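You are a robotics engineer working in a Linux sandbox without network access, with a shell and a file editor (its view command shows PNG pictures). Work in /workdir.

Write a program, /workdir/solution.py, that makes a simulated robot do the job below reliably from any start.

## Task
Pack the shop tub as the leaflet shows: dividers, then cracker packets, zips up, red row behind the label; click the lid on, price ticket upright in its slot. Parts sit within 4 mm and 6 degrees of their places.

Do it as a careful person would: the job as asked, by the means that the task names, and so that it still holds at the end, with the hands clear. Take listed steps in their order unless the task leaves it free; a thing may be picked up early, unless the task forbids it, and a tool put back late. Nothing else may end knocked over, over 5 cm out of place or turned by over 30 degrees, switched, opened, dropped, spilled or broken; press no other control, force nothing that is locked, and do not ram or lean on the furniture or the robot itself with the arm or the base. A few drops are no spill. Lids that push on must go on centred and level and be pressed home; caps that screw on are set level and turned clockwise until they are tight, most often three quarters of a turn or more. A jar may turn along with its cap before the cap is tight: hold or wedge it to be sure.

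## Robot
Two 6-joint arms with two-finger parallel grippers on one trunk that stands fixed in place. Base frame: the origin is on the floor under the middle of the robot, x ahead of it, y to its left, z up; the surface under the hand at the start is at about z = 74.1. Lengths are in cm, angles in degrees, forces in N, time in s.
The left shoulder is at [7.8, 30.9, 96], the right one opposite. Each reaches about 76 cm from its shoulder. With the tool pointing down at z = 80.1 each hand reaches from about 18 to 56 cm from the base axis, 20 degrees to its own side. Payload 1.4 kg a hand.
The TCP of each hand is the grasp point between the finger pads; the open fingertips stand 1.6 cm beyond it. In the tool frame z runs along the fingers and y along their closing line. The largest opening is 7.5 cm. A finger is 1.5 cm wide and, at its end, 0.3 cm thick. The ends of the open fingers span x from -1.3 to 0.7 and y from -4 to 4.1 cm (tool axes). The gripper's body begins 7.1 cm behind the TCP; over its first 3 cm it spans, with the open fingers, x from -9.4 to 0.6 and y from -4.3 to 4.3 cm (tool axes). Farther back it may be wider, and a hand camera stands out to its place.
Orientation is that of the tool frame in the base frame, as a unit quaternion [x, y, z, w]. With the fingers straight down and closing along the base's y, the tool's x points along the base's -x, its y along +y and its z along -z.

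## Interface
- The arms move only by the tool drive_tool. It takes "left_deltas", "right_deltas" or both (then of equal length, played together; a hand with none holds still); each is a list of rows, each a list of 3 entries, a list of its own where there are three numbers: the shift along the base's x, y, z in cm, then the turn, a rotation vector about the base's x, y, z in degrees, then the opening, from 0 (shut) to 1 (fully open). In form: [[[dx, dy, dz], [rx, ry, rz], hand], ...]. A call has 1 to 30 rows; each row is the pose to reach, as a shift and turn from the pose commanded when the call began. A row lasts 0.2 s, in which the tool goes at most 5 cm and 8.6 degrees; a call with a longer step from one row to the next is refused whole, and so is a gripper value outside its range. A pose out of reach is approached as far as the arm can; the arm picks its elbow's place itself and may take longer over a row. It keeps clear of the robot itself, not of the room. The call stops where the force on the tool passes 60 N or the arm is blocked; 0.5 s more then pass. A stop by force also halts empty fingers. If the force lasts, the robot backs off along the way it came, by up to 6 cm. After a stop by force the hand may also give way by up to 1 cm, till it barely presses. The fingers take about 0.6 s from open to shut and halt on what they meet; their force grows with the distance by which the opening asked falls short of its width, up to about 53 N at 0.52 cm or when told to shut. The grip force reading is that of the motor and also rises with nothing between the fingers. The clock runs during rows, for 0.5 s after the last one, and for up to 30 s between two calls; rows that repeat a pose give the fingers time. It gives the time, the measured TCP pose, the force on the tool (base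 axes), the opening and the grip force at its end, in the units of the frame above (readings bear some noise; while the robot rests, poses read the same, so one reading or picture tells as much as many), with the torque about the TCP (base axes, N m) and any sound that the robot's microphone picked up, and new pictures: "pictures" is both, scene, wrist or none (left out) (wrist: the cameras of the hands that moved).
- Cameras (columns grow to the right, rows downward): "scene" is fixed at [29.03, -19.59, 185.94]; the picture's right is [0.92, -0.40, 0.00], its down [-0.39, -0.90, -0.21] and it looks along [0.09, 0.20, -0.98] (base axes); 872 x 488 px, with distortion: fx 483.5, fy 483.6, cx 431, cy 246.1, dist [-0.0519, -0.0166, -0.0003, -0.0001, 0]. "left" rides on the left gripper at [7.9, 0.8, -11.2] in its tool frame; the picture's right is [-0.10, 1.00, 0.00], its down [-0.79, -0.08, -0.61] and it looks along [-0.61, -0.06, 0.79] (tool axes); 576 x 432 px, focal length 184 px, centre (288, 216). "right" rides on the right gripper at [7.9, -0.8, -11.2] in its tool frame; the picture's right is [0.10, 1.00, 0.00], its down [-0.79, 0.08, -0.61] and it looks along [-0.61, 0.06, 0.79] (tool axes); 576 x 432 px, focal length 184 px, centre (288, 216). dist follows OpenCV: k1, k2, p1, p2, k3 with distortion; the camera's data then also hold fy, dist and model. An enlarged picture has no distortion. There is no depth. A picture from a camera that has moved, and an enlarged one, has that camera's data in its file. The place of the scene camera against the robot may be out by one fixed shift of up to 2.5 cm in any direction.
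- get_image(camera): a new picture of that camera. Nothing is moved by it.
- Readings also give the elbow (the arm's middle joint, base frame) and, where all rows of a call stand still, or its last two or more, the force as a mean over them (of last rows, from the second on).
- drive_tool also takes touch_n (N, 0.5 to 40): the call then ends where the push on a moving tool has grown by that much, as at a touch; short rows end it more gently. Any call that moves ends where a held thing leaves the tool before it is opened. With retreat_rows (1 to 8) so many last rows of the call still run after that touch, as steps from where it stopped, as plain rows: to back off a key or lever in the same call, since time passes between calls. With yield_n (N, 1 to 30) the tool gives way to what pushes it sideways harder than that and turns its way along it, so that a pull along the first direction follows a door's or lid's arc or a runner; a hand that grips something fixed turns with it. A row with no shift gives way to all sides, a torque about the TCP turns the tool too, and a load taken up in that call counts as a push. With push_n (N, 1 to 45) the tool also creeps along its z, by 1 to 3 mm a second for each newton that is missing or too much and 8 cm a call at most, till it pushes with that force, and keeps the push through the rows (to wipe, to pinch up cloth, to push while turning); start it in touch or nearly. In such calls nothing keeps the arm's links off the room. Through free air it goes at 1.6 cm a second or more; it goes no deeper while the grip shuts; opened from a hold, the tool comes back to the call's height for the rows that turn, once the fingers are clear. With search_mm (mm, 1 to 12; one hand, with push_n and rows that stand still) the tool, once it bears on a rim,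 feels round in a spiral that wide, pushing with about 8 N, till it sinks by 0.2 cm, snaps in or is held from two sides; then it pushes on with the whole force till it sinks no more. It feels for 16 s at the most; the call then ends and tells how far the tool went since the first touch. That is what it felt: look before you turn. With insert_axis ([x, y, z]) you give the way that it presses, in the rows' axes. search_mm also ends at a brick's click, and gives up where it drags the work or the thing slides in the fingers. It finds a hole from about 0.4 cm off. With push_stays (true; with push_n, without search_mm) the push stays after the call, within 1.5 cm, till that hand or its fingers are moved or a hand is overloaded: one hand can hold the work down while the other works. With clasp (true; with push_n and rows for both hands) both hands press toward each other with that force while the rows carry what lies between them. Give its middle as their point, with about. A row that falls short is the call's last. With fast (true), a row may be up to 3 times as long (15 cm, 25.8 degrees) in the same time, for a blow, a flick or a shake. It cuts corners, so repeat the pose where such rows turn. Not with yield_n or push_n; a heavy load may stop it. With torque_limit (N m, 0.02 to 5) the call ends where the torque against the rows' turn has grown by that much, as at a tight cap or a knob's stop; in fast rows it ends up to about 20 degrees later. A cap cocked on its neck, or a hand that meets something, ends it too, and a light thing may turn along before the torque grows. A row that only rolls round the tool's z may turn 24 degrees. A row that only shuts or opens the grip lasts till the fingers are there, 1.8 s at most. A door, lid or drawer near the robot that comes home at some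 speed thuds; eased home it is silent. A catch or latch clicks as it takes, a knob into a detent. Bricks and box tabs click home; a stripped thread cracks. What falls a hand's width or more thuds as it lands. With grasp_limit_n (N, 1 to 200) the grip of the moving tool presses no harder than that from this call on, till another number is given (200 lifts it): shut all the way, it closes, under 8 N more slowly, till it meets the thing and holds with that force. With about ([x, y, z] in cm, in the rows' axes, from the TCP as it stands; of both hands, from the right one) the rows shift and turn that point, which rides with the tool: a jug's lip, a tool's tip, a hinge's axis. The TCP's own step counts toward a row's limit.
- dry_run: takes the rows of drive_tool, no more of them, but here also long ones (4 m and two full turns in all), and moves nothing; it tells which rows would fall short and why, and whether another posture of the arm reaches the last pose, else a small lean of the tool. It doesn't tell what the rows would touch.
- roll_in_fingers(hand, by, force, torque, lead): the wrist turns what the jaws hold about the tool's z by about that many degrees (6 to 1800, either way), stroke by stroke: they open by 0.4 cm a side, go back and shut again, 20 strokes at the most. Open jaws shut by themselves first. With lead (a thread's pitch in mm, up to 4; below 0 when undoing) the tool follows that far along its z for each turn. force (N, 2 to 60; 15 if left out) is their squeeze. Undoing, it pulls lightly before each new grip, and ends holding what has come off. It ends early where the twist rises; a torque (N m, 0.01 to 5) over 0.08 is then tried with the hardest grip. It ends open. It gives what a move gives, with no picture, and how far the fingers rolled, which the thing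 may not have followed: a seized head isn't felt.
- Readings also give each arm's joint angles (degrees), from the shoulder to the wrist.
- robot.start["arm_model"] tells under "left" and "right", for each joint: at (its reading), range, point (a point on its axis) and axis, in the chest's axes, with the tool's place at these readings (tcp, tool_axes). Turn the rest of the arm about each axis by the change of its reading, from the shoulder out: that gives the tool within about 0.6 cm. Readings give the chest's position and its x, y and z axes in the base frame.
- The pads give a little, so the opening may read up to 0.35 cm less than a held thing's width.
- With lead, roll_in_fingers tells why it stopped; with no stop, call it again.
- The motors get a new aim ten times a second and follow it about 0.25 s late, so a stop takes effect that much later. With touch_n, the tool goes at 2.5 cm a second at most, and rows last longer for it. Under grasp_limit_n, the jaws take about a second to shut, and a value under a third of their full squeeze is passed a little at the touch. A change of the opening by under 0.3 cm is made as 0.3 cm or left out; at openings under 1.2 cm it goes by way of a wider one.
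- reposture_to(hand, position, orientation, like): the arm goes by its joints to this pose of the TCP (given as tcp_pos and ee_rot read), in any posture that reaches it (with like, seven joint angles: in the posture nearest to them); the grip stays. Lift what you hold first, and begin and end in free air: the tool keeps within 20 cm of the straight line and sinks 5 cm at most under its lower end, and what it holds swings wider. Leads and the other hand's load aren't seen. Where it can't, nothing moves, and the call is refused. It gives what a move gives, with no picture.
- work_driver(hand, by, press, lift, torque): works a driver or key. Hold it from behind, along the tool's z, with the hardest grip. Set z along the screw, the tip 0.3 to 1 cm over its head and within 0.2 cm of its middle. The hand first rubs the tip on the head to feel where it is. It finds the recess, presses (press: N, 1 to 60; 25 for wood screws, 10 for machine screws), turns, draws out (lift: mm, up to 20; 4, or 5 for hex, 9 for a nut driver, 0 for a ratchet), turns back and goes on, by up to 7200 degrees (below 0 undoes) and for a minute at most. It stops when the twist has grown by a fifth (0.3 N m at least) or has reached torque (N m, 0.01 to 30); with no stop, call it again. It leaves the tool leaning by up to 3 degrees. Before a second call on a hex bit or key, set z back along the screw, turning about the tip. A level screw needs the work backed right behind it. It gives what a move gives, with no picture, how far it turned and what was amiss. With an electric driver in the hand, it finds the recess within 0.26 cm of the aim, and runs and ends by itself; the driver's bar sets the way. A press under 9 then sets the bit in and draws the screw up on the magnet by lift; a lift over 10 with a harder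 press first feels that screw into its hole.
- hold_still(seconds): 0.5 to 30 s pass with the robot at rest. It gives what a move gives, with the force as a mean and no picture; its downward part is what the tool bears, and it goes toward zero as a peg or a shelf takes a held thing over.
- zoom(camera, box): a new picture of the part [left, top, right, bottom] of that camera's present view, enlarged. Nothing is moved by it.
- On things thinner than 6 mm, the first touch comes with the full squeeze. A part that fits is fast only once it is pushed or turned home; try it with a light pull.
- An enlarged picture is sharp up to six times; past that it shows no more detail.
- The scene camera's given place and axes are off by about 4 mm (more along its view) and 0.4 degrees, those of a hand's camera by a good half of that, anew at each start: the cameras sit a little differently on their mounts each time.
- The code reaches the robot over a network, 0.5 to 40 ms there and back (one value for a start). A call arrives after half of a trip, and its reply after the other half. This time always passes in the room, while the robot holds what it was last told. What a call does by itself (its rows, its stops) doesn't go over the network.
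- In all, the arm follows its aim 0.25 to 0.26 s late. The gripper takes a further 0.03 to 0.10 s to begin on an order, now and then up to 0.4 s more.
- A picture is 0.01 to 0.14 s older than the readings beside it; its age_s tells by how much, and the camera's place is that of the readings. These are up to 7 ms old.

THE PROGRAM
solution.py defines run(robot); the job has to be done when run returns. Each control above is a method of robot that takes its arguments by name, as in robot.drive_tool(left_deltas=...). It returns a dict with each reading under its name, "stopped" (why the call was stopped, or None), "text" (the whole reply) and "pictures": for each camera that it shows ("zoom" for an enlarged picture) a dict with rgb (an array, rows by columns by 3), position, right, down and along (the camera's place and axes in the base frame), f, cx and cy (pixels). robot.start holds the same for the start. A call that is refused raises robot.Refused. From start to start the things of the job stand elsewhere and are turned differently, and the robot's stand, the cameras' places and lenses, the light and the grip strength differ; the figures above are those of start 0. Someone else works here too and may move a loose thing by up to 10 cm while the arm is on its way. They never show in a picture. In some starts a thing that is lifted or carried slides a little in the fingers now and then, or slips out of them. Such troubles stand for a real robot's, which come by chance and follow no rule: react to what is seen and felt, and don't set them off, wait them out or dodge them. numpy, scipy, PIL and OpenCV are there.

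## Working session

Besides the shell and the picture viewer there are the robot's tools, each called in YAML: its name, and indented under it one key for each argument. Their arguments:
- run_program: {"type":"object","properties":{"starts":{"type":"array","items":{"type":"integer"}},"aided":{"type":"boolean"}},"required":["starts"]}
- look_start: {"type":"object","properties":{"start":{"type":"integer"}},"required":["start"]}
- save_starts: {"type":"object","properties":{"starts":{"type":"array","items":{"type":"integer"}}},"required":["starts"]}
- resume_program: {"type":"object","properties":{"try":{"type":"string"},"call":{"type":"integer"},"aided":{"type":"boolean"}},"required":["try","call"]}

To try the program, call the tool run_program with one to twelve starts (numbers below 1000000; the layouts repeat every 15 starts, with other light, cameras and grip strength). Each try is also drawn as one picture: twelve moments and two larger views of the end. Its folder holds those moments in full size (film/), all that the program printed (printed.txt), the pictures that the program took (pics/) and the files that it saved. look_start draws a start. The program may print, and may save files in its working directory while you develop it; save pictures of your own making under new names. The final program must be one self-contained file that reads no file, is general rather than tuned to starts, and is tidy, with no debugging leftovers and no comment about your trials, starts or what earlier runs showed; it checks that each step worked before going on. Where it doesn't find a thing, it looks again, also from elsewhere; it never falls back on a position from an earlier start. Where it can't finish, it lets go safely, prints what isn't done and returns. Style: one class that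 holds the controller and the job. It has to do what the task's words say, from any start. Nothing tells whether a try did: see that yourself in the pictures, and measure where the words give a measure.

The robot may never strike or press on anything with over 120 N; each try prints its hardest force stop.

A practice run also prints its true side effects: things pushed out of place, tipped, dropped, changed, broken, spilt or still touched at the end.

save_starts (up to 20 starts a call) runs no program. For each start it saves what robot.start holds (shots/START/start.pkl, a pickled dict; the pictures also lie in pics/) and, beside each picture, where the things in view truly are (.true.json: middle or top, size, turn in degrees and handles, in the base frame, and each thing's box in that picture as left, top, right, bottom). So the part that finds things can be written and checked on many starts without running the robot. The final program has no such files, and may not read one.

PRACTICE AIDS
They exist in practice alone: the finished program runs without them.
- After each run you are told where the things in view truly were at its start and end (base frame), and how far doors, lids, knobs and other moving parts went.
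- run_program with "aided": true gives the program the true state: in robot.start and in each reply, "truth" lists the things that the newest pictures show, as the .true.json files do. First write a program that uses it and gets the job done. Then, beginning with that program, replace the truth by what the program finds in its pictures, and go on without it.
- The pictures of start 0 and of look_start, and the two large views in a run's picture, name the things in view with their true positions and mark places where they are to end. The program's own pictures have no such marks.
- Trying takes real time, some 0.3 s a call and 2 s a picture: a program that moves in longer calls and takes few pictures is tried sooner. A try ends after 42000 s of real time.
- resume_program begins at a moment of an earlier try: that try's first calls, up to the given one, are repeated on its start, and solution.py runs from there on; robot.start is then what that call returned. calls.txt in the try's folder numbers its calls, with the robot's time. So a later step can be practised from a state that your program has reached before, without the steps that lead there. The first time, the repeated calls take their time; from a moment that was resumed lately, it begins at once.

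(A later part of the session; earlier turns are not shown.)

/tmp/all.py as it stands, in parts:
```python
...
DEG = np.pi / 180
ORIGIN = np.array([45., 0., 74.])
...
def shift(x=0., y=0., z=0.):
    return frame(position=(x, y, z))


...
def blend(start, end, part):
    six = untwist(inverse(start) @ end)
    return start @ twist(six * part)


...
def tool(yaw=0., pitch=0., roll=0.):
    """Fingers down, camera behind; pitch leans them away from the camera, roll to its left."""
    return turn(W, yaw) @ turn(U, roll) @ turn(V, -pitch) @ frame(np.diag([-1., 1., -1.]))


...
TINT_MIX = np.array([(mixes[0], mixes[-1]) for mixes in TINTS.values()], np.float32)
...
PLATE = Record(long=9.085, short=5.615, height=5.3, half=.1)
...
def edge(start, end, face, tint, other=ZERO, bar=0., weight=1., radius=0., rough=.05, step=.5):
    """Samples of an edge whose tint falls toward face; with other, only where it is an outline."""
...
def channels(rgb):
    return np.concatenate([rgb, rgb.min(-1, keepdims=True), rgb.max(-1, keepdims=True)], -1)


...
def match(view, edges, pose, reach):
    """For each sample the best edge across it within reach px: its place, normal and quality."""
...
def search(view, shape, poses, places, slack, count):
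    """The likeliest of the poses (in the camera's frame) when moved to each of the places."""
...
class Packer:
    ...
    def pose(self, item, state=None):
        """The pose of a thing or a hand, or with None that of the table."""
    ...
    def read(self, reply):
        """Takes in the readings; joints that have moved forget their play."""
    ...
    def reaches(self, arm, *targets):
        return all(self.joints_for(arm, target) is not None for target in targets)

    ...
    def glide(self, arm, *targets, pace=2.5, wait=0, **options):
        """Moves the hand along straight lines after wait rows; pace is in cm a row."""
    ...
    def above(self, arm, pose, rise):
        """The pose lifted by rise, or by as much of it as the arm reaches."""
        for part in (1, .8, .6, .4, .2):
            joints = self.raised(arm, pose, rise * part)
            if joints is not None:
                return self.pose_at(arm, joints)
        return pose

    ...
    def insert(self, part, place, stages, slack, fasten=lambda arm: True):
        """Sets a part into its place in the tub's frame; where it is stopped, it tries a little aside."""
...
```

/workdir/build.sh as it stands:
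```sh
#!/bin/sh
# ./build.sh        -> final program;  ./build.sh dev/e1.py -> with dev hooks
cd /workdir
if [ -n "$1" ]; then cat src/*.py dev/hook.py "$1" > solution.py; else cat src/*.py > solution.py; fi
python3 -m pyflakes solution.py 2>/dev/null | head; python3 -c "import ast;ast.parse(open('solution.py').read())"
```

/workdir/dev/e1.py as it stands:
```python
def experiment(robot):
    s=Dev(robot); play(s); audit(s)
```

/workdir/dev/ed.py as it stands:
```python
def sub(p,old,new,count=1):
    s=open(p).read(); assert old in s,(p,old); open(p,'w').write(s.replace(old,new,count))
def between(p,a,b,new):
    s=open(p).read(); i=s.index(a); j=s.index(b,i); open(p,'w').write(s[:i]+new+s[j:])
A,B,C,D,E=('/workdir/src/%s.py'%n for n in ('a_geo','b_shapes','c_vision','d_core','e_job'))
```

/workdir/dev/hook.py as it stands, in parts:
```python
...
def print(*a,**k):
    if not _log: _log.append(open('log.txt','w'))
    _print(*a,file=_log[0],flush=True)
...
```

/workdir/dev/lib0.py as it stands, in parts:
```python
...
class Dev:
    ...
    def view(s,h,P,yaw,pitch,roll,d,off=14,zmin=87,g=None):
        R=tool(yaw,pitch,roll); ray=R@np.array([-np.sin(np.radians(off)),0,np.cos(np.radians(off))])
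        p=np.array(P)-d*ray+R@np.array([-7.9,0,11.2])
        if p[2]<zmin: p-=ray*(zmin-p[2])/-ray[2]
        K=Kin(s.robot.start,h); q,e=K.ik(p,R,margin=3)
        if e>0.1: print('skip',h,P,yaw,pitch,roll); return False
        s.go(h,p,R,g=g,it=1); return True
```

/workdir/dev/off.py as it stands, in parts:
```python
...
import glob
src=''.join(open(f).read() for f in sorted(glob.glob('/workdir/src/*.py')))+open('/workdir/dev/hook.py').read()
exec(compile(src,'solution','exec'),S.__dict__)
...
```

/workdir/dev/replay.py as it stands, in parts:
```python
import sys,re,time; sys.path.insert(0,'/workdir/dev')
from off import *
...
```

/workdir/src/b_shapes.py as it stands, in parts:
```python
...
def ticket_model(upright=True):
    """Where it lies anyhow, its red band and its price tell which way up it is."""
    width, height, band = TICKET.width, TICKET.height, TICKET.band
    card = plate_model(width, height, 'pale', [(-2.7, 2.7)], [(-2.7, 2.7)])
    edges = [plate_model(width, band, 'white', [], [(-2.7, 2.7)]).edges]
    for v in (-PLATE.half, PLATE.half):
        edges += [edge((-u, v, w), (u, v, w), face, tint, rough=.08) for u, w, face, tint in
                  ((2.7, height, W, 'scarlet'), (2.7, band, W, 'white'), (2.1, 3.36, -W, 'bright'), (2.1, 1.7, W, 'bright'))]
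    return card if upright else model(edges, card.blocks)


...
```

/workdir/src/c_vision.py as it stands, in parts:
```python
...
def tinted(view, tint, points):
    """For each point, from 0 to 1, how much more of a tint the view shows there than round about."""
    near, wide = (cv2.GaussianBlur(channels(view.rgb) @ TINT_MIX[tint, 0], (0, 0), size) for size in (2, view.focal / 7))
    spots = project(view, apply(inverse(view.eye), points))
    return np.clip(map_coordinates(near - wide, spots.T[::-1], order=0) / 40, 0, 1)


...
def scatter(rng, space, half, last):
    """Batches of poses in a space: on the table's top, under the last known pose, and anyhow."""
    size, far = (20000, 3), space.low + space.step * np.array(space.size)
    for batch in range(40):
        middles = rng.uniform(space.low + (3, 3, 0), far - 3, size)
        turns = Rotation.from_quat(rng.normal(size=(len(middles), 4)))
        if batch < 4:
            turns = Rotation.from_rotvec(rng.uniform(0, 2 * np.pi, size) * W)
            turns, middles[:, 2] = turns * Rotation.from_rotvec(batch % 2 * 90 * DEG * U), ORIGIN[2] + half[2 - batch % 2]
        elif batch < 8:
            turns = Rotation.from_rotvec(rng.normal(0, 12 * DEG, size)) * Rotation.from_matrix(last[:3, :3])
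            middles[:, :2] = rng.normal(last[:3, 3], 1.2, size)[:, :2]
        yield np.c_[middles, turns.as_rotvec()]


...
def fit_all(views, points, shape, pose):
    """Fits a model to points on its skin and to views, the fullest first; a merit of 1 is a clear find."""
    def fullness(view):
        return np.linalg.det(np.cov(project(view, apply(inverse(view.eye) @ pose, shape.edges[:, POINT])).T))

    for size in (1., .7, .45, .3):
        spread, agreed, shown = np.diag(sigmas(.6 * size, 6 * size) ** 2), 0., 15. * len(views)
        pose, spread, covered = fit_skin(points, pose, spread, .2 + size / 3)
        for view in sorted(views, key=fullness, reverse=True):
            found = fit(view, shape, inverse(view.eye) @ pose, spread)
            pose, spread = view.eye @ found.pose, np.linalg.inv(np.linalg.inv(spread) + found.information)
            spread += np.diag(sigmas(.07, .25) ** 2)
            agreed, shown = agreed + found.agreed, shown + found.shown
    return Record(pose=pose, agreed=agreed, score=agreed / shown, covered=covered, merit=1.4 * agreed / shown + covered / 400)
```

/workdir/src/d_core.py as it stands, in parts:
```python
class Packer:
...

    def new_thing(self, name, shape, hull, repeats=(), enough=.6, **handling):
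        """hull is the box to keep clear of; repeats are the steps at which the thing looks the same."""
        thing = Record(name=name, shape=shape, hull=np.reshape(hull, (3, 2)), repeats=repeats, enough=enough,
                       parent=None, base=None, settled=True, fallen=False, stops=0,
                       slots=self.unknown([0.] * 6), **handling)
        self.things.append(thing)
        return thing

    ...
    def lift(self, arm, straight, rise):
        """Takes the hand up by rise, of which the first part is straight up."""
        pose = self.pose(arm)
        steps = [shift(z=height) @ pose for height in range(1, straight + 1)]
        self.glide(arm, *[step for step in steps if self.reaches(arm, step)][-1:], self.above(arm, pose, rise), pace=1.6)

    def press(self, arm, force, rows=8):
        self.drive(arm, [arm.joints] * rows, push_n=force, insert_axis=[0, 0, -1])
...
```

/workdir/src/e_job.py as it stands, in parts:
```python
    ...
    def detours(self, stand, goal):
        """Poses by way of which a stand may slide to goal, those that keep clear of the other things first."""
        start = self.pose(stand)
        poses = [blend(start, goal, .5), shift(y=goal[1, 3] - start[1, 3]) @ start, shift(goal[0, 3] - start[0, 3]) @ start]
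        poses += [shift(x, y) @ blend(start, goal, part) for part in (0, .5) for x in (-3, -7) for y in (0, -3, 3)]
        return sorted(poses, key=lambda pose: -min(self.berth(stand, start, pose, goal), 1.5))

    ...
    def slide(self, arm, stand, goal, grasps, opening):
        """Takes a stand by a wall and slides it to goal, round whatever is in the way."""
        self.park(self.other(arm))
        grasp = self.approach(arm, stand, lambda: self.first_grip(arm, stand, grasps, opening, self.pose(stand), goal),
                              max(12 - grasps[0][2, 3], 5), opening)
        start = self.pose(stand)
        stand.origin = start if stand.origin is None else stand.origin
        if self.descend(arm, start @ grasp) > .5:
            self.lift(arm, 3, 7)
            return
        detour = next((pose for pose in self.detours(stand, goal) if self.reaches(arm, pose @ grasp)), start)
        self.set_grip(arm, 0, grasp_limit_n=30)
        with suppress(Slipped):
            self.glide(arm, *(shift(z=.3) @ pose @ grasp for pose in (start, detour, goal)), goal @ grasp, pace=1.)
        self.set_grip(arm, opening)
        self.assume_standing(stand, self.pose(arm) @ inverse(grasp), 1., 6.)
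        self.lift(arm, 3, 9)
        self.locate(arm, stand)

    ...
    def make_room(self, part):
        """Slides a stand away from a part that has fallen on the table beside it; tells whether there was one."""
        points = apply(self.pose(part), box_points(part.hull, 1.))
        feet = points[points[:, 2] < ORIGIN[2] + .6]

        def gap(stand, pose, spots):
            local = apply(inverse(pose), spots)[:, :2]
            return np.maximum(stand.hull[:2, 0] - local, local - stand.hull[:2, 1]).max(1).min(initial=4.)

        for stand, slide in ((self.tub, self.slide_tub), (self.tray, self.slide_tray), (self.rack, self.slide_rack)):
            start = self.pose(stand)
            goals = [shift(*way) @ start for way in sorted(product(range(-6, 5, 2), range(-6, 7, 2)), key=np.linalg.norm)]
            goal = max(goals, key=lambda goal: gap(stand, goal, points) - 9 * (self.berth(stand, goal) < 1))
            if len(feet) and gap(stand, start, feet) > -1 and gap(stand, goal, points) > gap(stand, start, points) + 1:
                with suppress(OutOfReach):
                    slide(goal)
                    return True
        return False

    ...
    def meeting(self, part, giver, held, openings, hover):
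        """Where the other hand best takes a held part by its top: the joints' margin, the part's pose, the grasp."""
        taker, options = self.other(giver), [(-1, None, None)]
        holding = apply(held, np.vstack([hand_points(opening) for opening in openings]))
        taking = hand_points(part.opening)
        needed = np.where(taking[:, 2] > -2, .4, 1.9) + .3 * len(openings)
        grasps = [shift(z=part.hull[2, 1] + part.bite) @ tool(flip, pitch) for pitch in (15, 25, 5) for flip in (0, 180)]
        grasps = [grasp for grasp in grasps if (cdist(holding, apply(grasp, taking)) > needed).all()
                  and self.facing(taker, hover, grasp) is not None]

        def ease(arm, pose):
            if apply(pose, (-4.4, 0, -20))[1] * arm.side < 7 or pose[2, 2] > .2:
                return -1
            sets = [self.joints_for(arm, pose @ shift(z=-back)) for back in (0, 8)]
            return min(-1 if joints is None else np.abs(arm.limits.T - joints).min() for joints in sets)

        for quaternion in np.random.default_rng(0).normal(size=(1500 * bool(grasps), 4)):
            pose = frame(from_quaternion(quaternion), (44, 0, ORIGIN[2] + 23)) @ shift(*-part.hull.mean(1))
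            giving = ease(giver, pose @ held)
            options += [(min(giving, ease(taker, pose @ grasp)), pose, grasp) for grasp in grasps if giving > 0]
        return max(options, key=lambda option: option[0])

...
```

```bash
cd /workdir && cat > /tmp/p.py <<'EOF'
import sys,re; sys.path.insert(0,'/workdir/dev')
from ed import *
between(B,'''    for v in (-PLATE.half, PLATE.half):
        edges += [edge((-u, v, w)''','''    return card if upright''','''    lines = (2.7, height, W, 'scarlet'), (2.7, band, W, 'white'), (2.1, 3.36, -W, 'bright'), (2.1, 1.7, W, 'bright')
    edges += [edge((-u, v, w), (u, v, w), face, tint, rough=.08)
              for v in (-PLATE.half, PLATE.half) for u, w, face, tint in lines]
''')
sub(C,'''    near, wide = (cv2.GaussianBlur(channels(view.rgb) @ TINT_MIX[tint, 0], (0, 0), size) for size in (2, view.focal / 7))
''','''    plane = channels(view.rgb) @ TINT_MIX[tint, 0]
    near, wide = (cv2.GaussianBlur(plane, (0, 0), size) for size in (2, view.focal / 7))
''')
sub(C,'''            turns = Rotation.from_rotvec(rng.uniform(0, 2 * np.pi, size) * W)
            turns, middles[:, 2] = turns * Rotation.from_rotvec(batch % 2 * 90 * DEG * U), ORIGIN[2] + half[2 - batch % 2]
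''','''            tipped = Rotation.from_rotvec(batch % 2 * 90 * DEG * U)
            turns = Rotation.from_rotvec(rng.uniform(0, 2 * np.pi, size) * W) * tipped
            middles[:, 2] = ORIGIN[2] + half[2 - batch % 2]
''')
sub(C,'''    return Record(pose=pose, agreed=agreed, score=agreed / shown, covered=covered, merit=1.4 * agreed / shown + covered / 400)''','''    return Record(pose=pose, merit=1.4 * agreed / shown + covered / 400)''')
sub(D,'''        steps = [shift(z=height) @ pose for height in range(1, straight + 1)]
        self.glide(arm, *[step for step in steps if self.reaches(arm, step)][-1:], self.above(arm, pose, rise), pace=1.6)
''','''        steps = [shift(z=height) @ pose for height in range(1, straight + 1)]
        highest = [step for step in steps if self.reaches(arm, step)][-1:]
        self.glide(arm, *highest, self.above(arm, pose, rise), pace=1.6)
''')
sub(E,'''        poses = [blend(start, goal, .5), shift(y=goal[1, 3] - start[1, 3]) @ start, shift(goal[0, 3] - start[0, 3]) @ start]
''','''        ahead, aside = (goal - start)[:2, 3]
        poses = [blend(start, goal, .5), shift(y=aside) @ start, shift(ahead) @ start]
''')
sub(E,'''        for stand, slide in ((self.tub, self.slide_tub), (self.tray, self.slide_tray), (self.rack, self.slide_rack)):
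            start = self.pose(stand)
            goals = [shift(*way) @ start for way in sorted(product(range(-6, 5, 2), range(-6, 7, 2)), key=np.linalg.norm)]
''','''        ways = sorted(product(range(-6, 5, 2), range(-6, 7, 2)), key=np.linalg.norm)
        for stand, slide in ((self.tub, self.slide_tub), (self.tray, self.slide_tray), (self.rack, self.slide_rack)):
            start = self.pose(stand)
            goals = [shift(*way) @ start for way in ways]
''')
sub(E,'''        grasps = [shift(z=part.hull[2, 1] + part.bite) @ tool(flip, pitch) for pitch in (15, 25, 5) for flip in (0, 180)]
''','''        top = shift(z=part.hull[2, 1] + part.bite)
        grasps = [top @ tool(flip, pitch) for pitch in (15, 25, 5) for flip in (0, 180)]
''')
for p in (A,B,C,D,E):
    s=re.sub(r'\n{4,}','\n\n\n',open(p).read()); open(p,'w').write(s)
EOF
python3 /tmp/p.py; cat > dev/lint.py <<'EOF'
import ast,re,collections,glob
src=''.join(open(f).read() for f in sorted(glob.glob('/workdir/src/*.py'))); T=ast.parse(src); L=src.split('\n')
words=collections.Counter(re.findall(r'[A-Za-z_]\w*',re.sub(r'""".*?"""|#[^\n]*','',src,flags=re.S)))
names=set()
for n in ast.walk(T):
    if isinstance(n,(ast.FunctionDef,ast.ClassDef)): names.add(n.name)
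    if isinstance(n,ast.Name) and isinstance(n.ctx,ast.Store): names.add(n.id)
    if isinstance(n,ast.alias): names.add(n.asname or n.name)
    if isinstance(n,ast.Call) and getattr(n.func,'id','')=='Record' or isinstance(n,ast.Call) and getattr(n.func,'attr','')=='new_thing':
        for k in n.keywords:
            if k.arg and not re.search(r'\.%s\b'%k.arg,src): print('field unused',k.arg)
print('once',[n for n in names if words[n]<2])
for f in ast.walk(T):
    if isinstance(f,ast.FunctionDef):
        st={n.id for n in ast.walk(f) if isinstance(n,ast.Name) and isinstance(n.ctx,ast.Store)}|{a.arg for a in f.args.args}
        ld={n.id for n in ast.walk(f) if isinstance(n,ast.Name) and isinstance(n.ctx,ast.Load)}
        if st-ld-{'_'}: print(f.name,'unused',st-ld-{'_'})
import builtins
al=names|set(dir(builtins))|{a.arg for n in ast.walk(T) if isinstance(n,ast.arguments) for a in n.args+[x for x in (n.vararg,n.kwarg) if x]}
print('undefined',{n.id for n in ast.walk(T) if isinstance(n,ast.Name)}-al)
for i,l in enumerate(L):
    if len(l)>120 or l!=l.rstrip(): print('line',i+1,len(l))
    if re.match(r'(def|class|# ---)',l) and not(L[i-1]==''==L[i-2] and L[i-3]!='') and not L[i-2].startswith('#'): print('blank',i+1,l)
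print(len(L),'lines')
EOF
python3 dev/lint.py
```

```text
once ['run', '__init__']
vantage unused {'self'}
bearing unused {'self'}
height unused {'self'}
undefined {'exact', 'wait', 'trouble', 'pace'}
blank 318 # ---------------------------------------------------------------- fitting models to pictures
blank 622 class Packer:
1931 lines
```

```bash
cd /workdir && sed -i '1s/^/\n/' src/c_vision.py src/d_core.py && python3 - <<'EOF'
import sys; sys.path.insert(0,'/workdir/dev')
from ed import *
sub(E,'''        with suppress(Slipped):
            self.glide(arm, *(shift(z=.3)''','''        with suppress(Setback):
            self.glide(arm, *(shift(z=.3)''')
EOF
python3 dev/lint.py | tail -2; cat dev/e5.py; du -sh runs/* | sort -h | tail -18; ls runs/064_start111 | sed -E 's/[0-9]+//g' | sort | uniq -c; du -sh runs/064_start111/pics
```

```text
undefined {'wait', 'trouble', 'exact', 'pace'}
1933 lines
class D3(Dev):
    when=None
    def drive(s,arm,path,grip=None,**o):
        if s.when is not None and s.carried(arm) is not None:
            n,frac=s.when; s.when=(n-1,frac) if n else None
            if n==0:
                k=max(1,int(len(path)*frac)); path=list(path)+[path[-1]]*6
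                if k>12: Dev.drive(s,arm,path[:k-8]); path=path[k-8:]; k=8
                rows=[]
                for i,j in enumerate(path[:k+3]):
                    p=forward(arm.chain,j)@arm.rest; rows.append([(p[:3,3]-arm.reading[:3,3]).tolist(),(turn_vector(p[:3,:3]@arm.reading[:3,:3].T)/DEG).tolist(),(.15+arm.width/7.5)*(i>=k)])
                arm.grip=rows[-1][2]; s.read(s.robot.drive_tool(**{arm.name+'_deltas':rows},pictures='none',fast=True))
                raise Slipped('x')
        return Dev.drive(s,arm,path,grip,**o)
    def truth(s,part):
        T=[t for c in ('scene','left','right') for t in s.robot.get_image(camera=c).get('truth') or [] if all(w in t['name'] for w in part.name.split())]
        k=1+s.mean[s.scale[0]]; tub=[t for t in s.robot.get_image(camera='scene').get('truth') or [] if t['name']=='shop tub']
        if not T or not tub: return
        mid=(apply(s.pose(part),part.hull.mean(1))-apply(s.pose(s.tub),(0,0,TUB.height/2)))*k+tub[0]['centre']
        t=min(T,key=lambda t:np.linalg.norm(mid-t['centre'])); print('# truth err',(mid-t['centre']).round(1),'yaw',t['yaw'],'tilt',t['tilt'],'' if np.linalg.norm(mid-t['centre'])<1.2 else sorted({(*t['centre'],t['yaw'],t['tilt']) for t in T}))
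    def hunt(s,part):
        if s.now>getattr(s,'limit',1e9): raise TimeoutError
        try: Dev.hunt(s,part)
        finally: s.truth(part)
def drops(s,steps,first=0,last=99,rng=None):
    rng=rng or np.random.default_rng(int(np.asarray(s.robot.start['pictures']['scene']['rgb']).sum())); out=[]
    steps=[int(rng.choice(k)) for k in steps]
    for i,(name,step) in enumerate(s.steps()):
        if first<=i<=last:
            print('=== STEP',i,name); s.step=i; t=s.now
            if i in steps: s.when=w=(int(rng.choice([0,1,1,1,2])),round(rng.uniform(.1,1),2)); print('# drop',w)
            s.limit=t+1100
            try: r=s.attempt(step)
            except TimeoutError: r=True
            s.when=None
            if i in steps or r: out.append('%d:%.0fs%s'%(i,s.now-t,' FAIL' if r else ''))
            s.save(('fail%02d' if r else 's%02d')%i)
            if r: break
    s.report(); _print(*out); audit(s)
def say(*a):
    print(*a)
    if not a[0].startswith(('SLIP','SETB')): _print(*a)
def experiment(robot):
    if robot.start['time_s']>5:
        s=auto(robot,D3); s.when=None; drops(s,[],s.step,s.step,np.random.default_rng(0))
    else: drops(D3(robot),[(7,8),(9,10),(11,12),(13,14),(15,16),(17,18),(20,),(21,)])
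27M	runs/008_start6
31M	runs/044_start32
36M	runs/065_start115
40M	runs/045_start32
40M	runs/046_start30
52M	runs/043_start22
56M	runs/067_start115
271M	runs/064_start123
277M	runs/064_start111
288M	runs/064_start132
294M	runs/064_start134
297M	runs/064_start126
297M	runs/064_start137
309M	runs/064_start131
316M	runs/064_start125
326M	runs/064_start133
386M	runs/064_start124
502M	runs/064_start115
      1 calls.txt
      1 film
      1 film.png
      1 log.txt
    258 o.jpg
      1 pics
      1 printed.txt
     25 s.pkl
      1 solution.py
    261 v.pkl
    261 v.png
86M	runs/064_start111/pics
```

```bash
cd /workdir && for r in runs/06[4-7]_*; do rm -rf $r/pics $r/v*.png $r/v*.pkl $r/o*.jpg $r/hunt[0-9]*.pkl; done; du -sh . ; sed 's/else: drops(D3(robot),.*/else: drops(D3(robot),[range(7,19)])/' dev/e5.py > dev/e6.py && ./build.sh dev/e6.py && cp -r src src_bak12
```

```text
1021M	.
```

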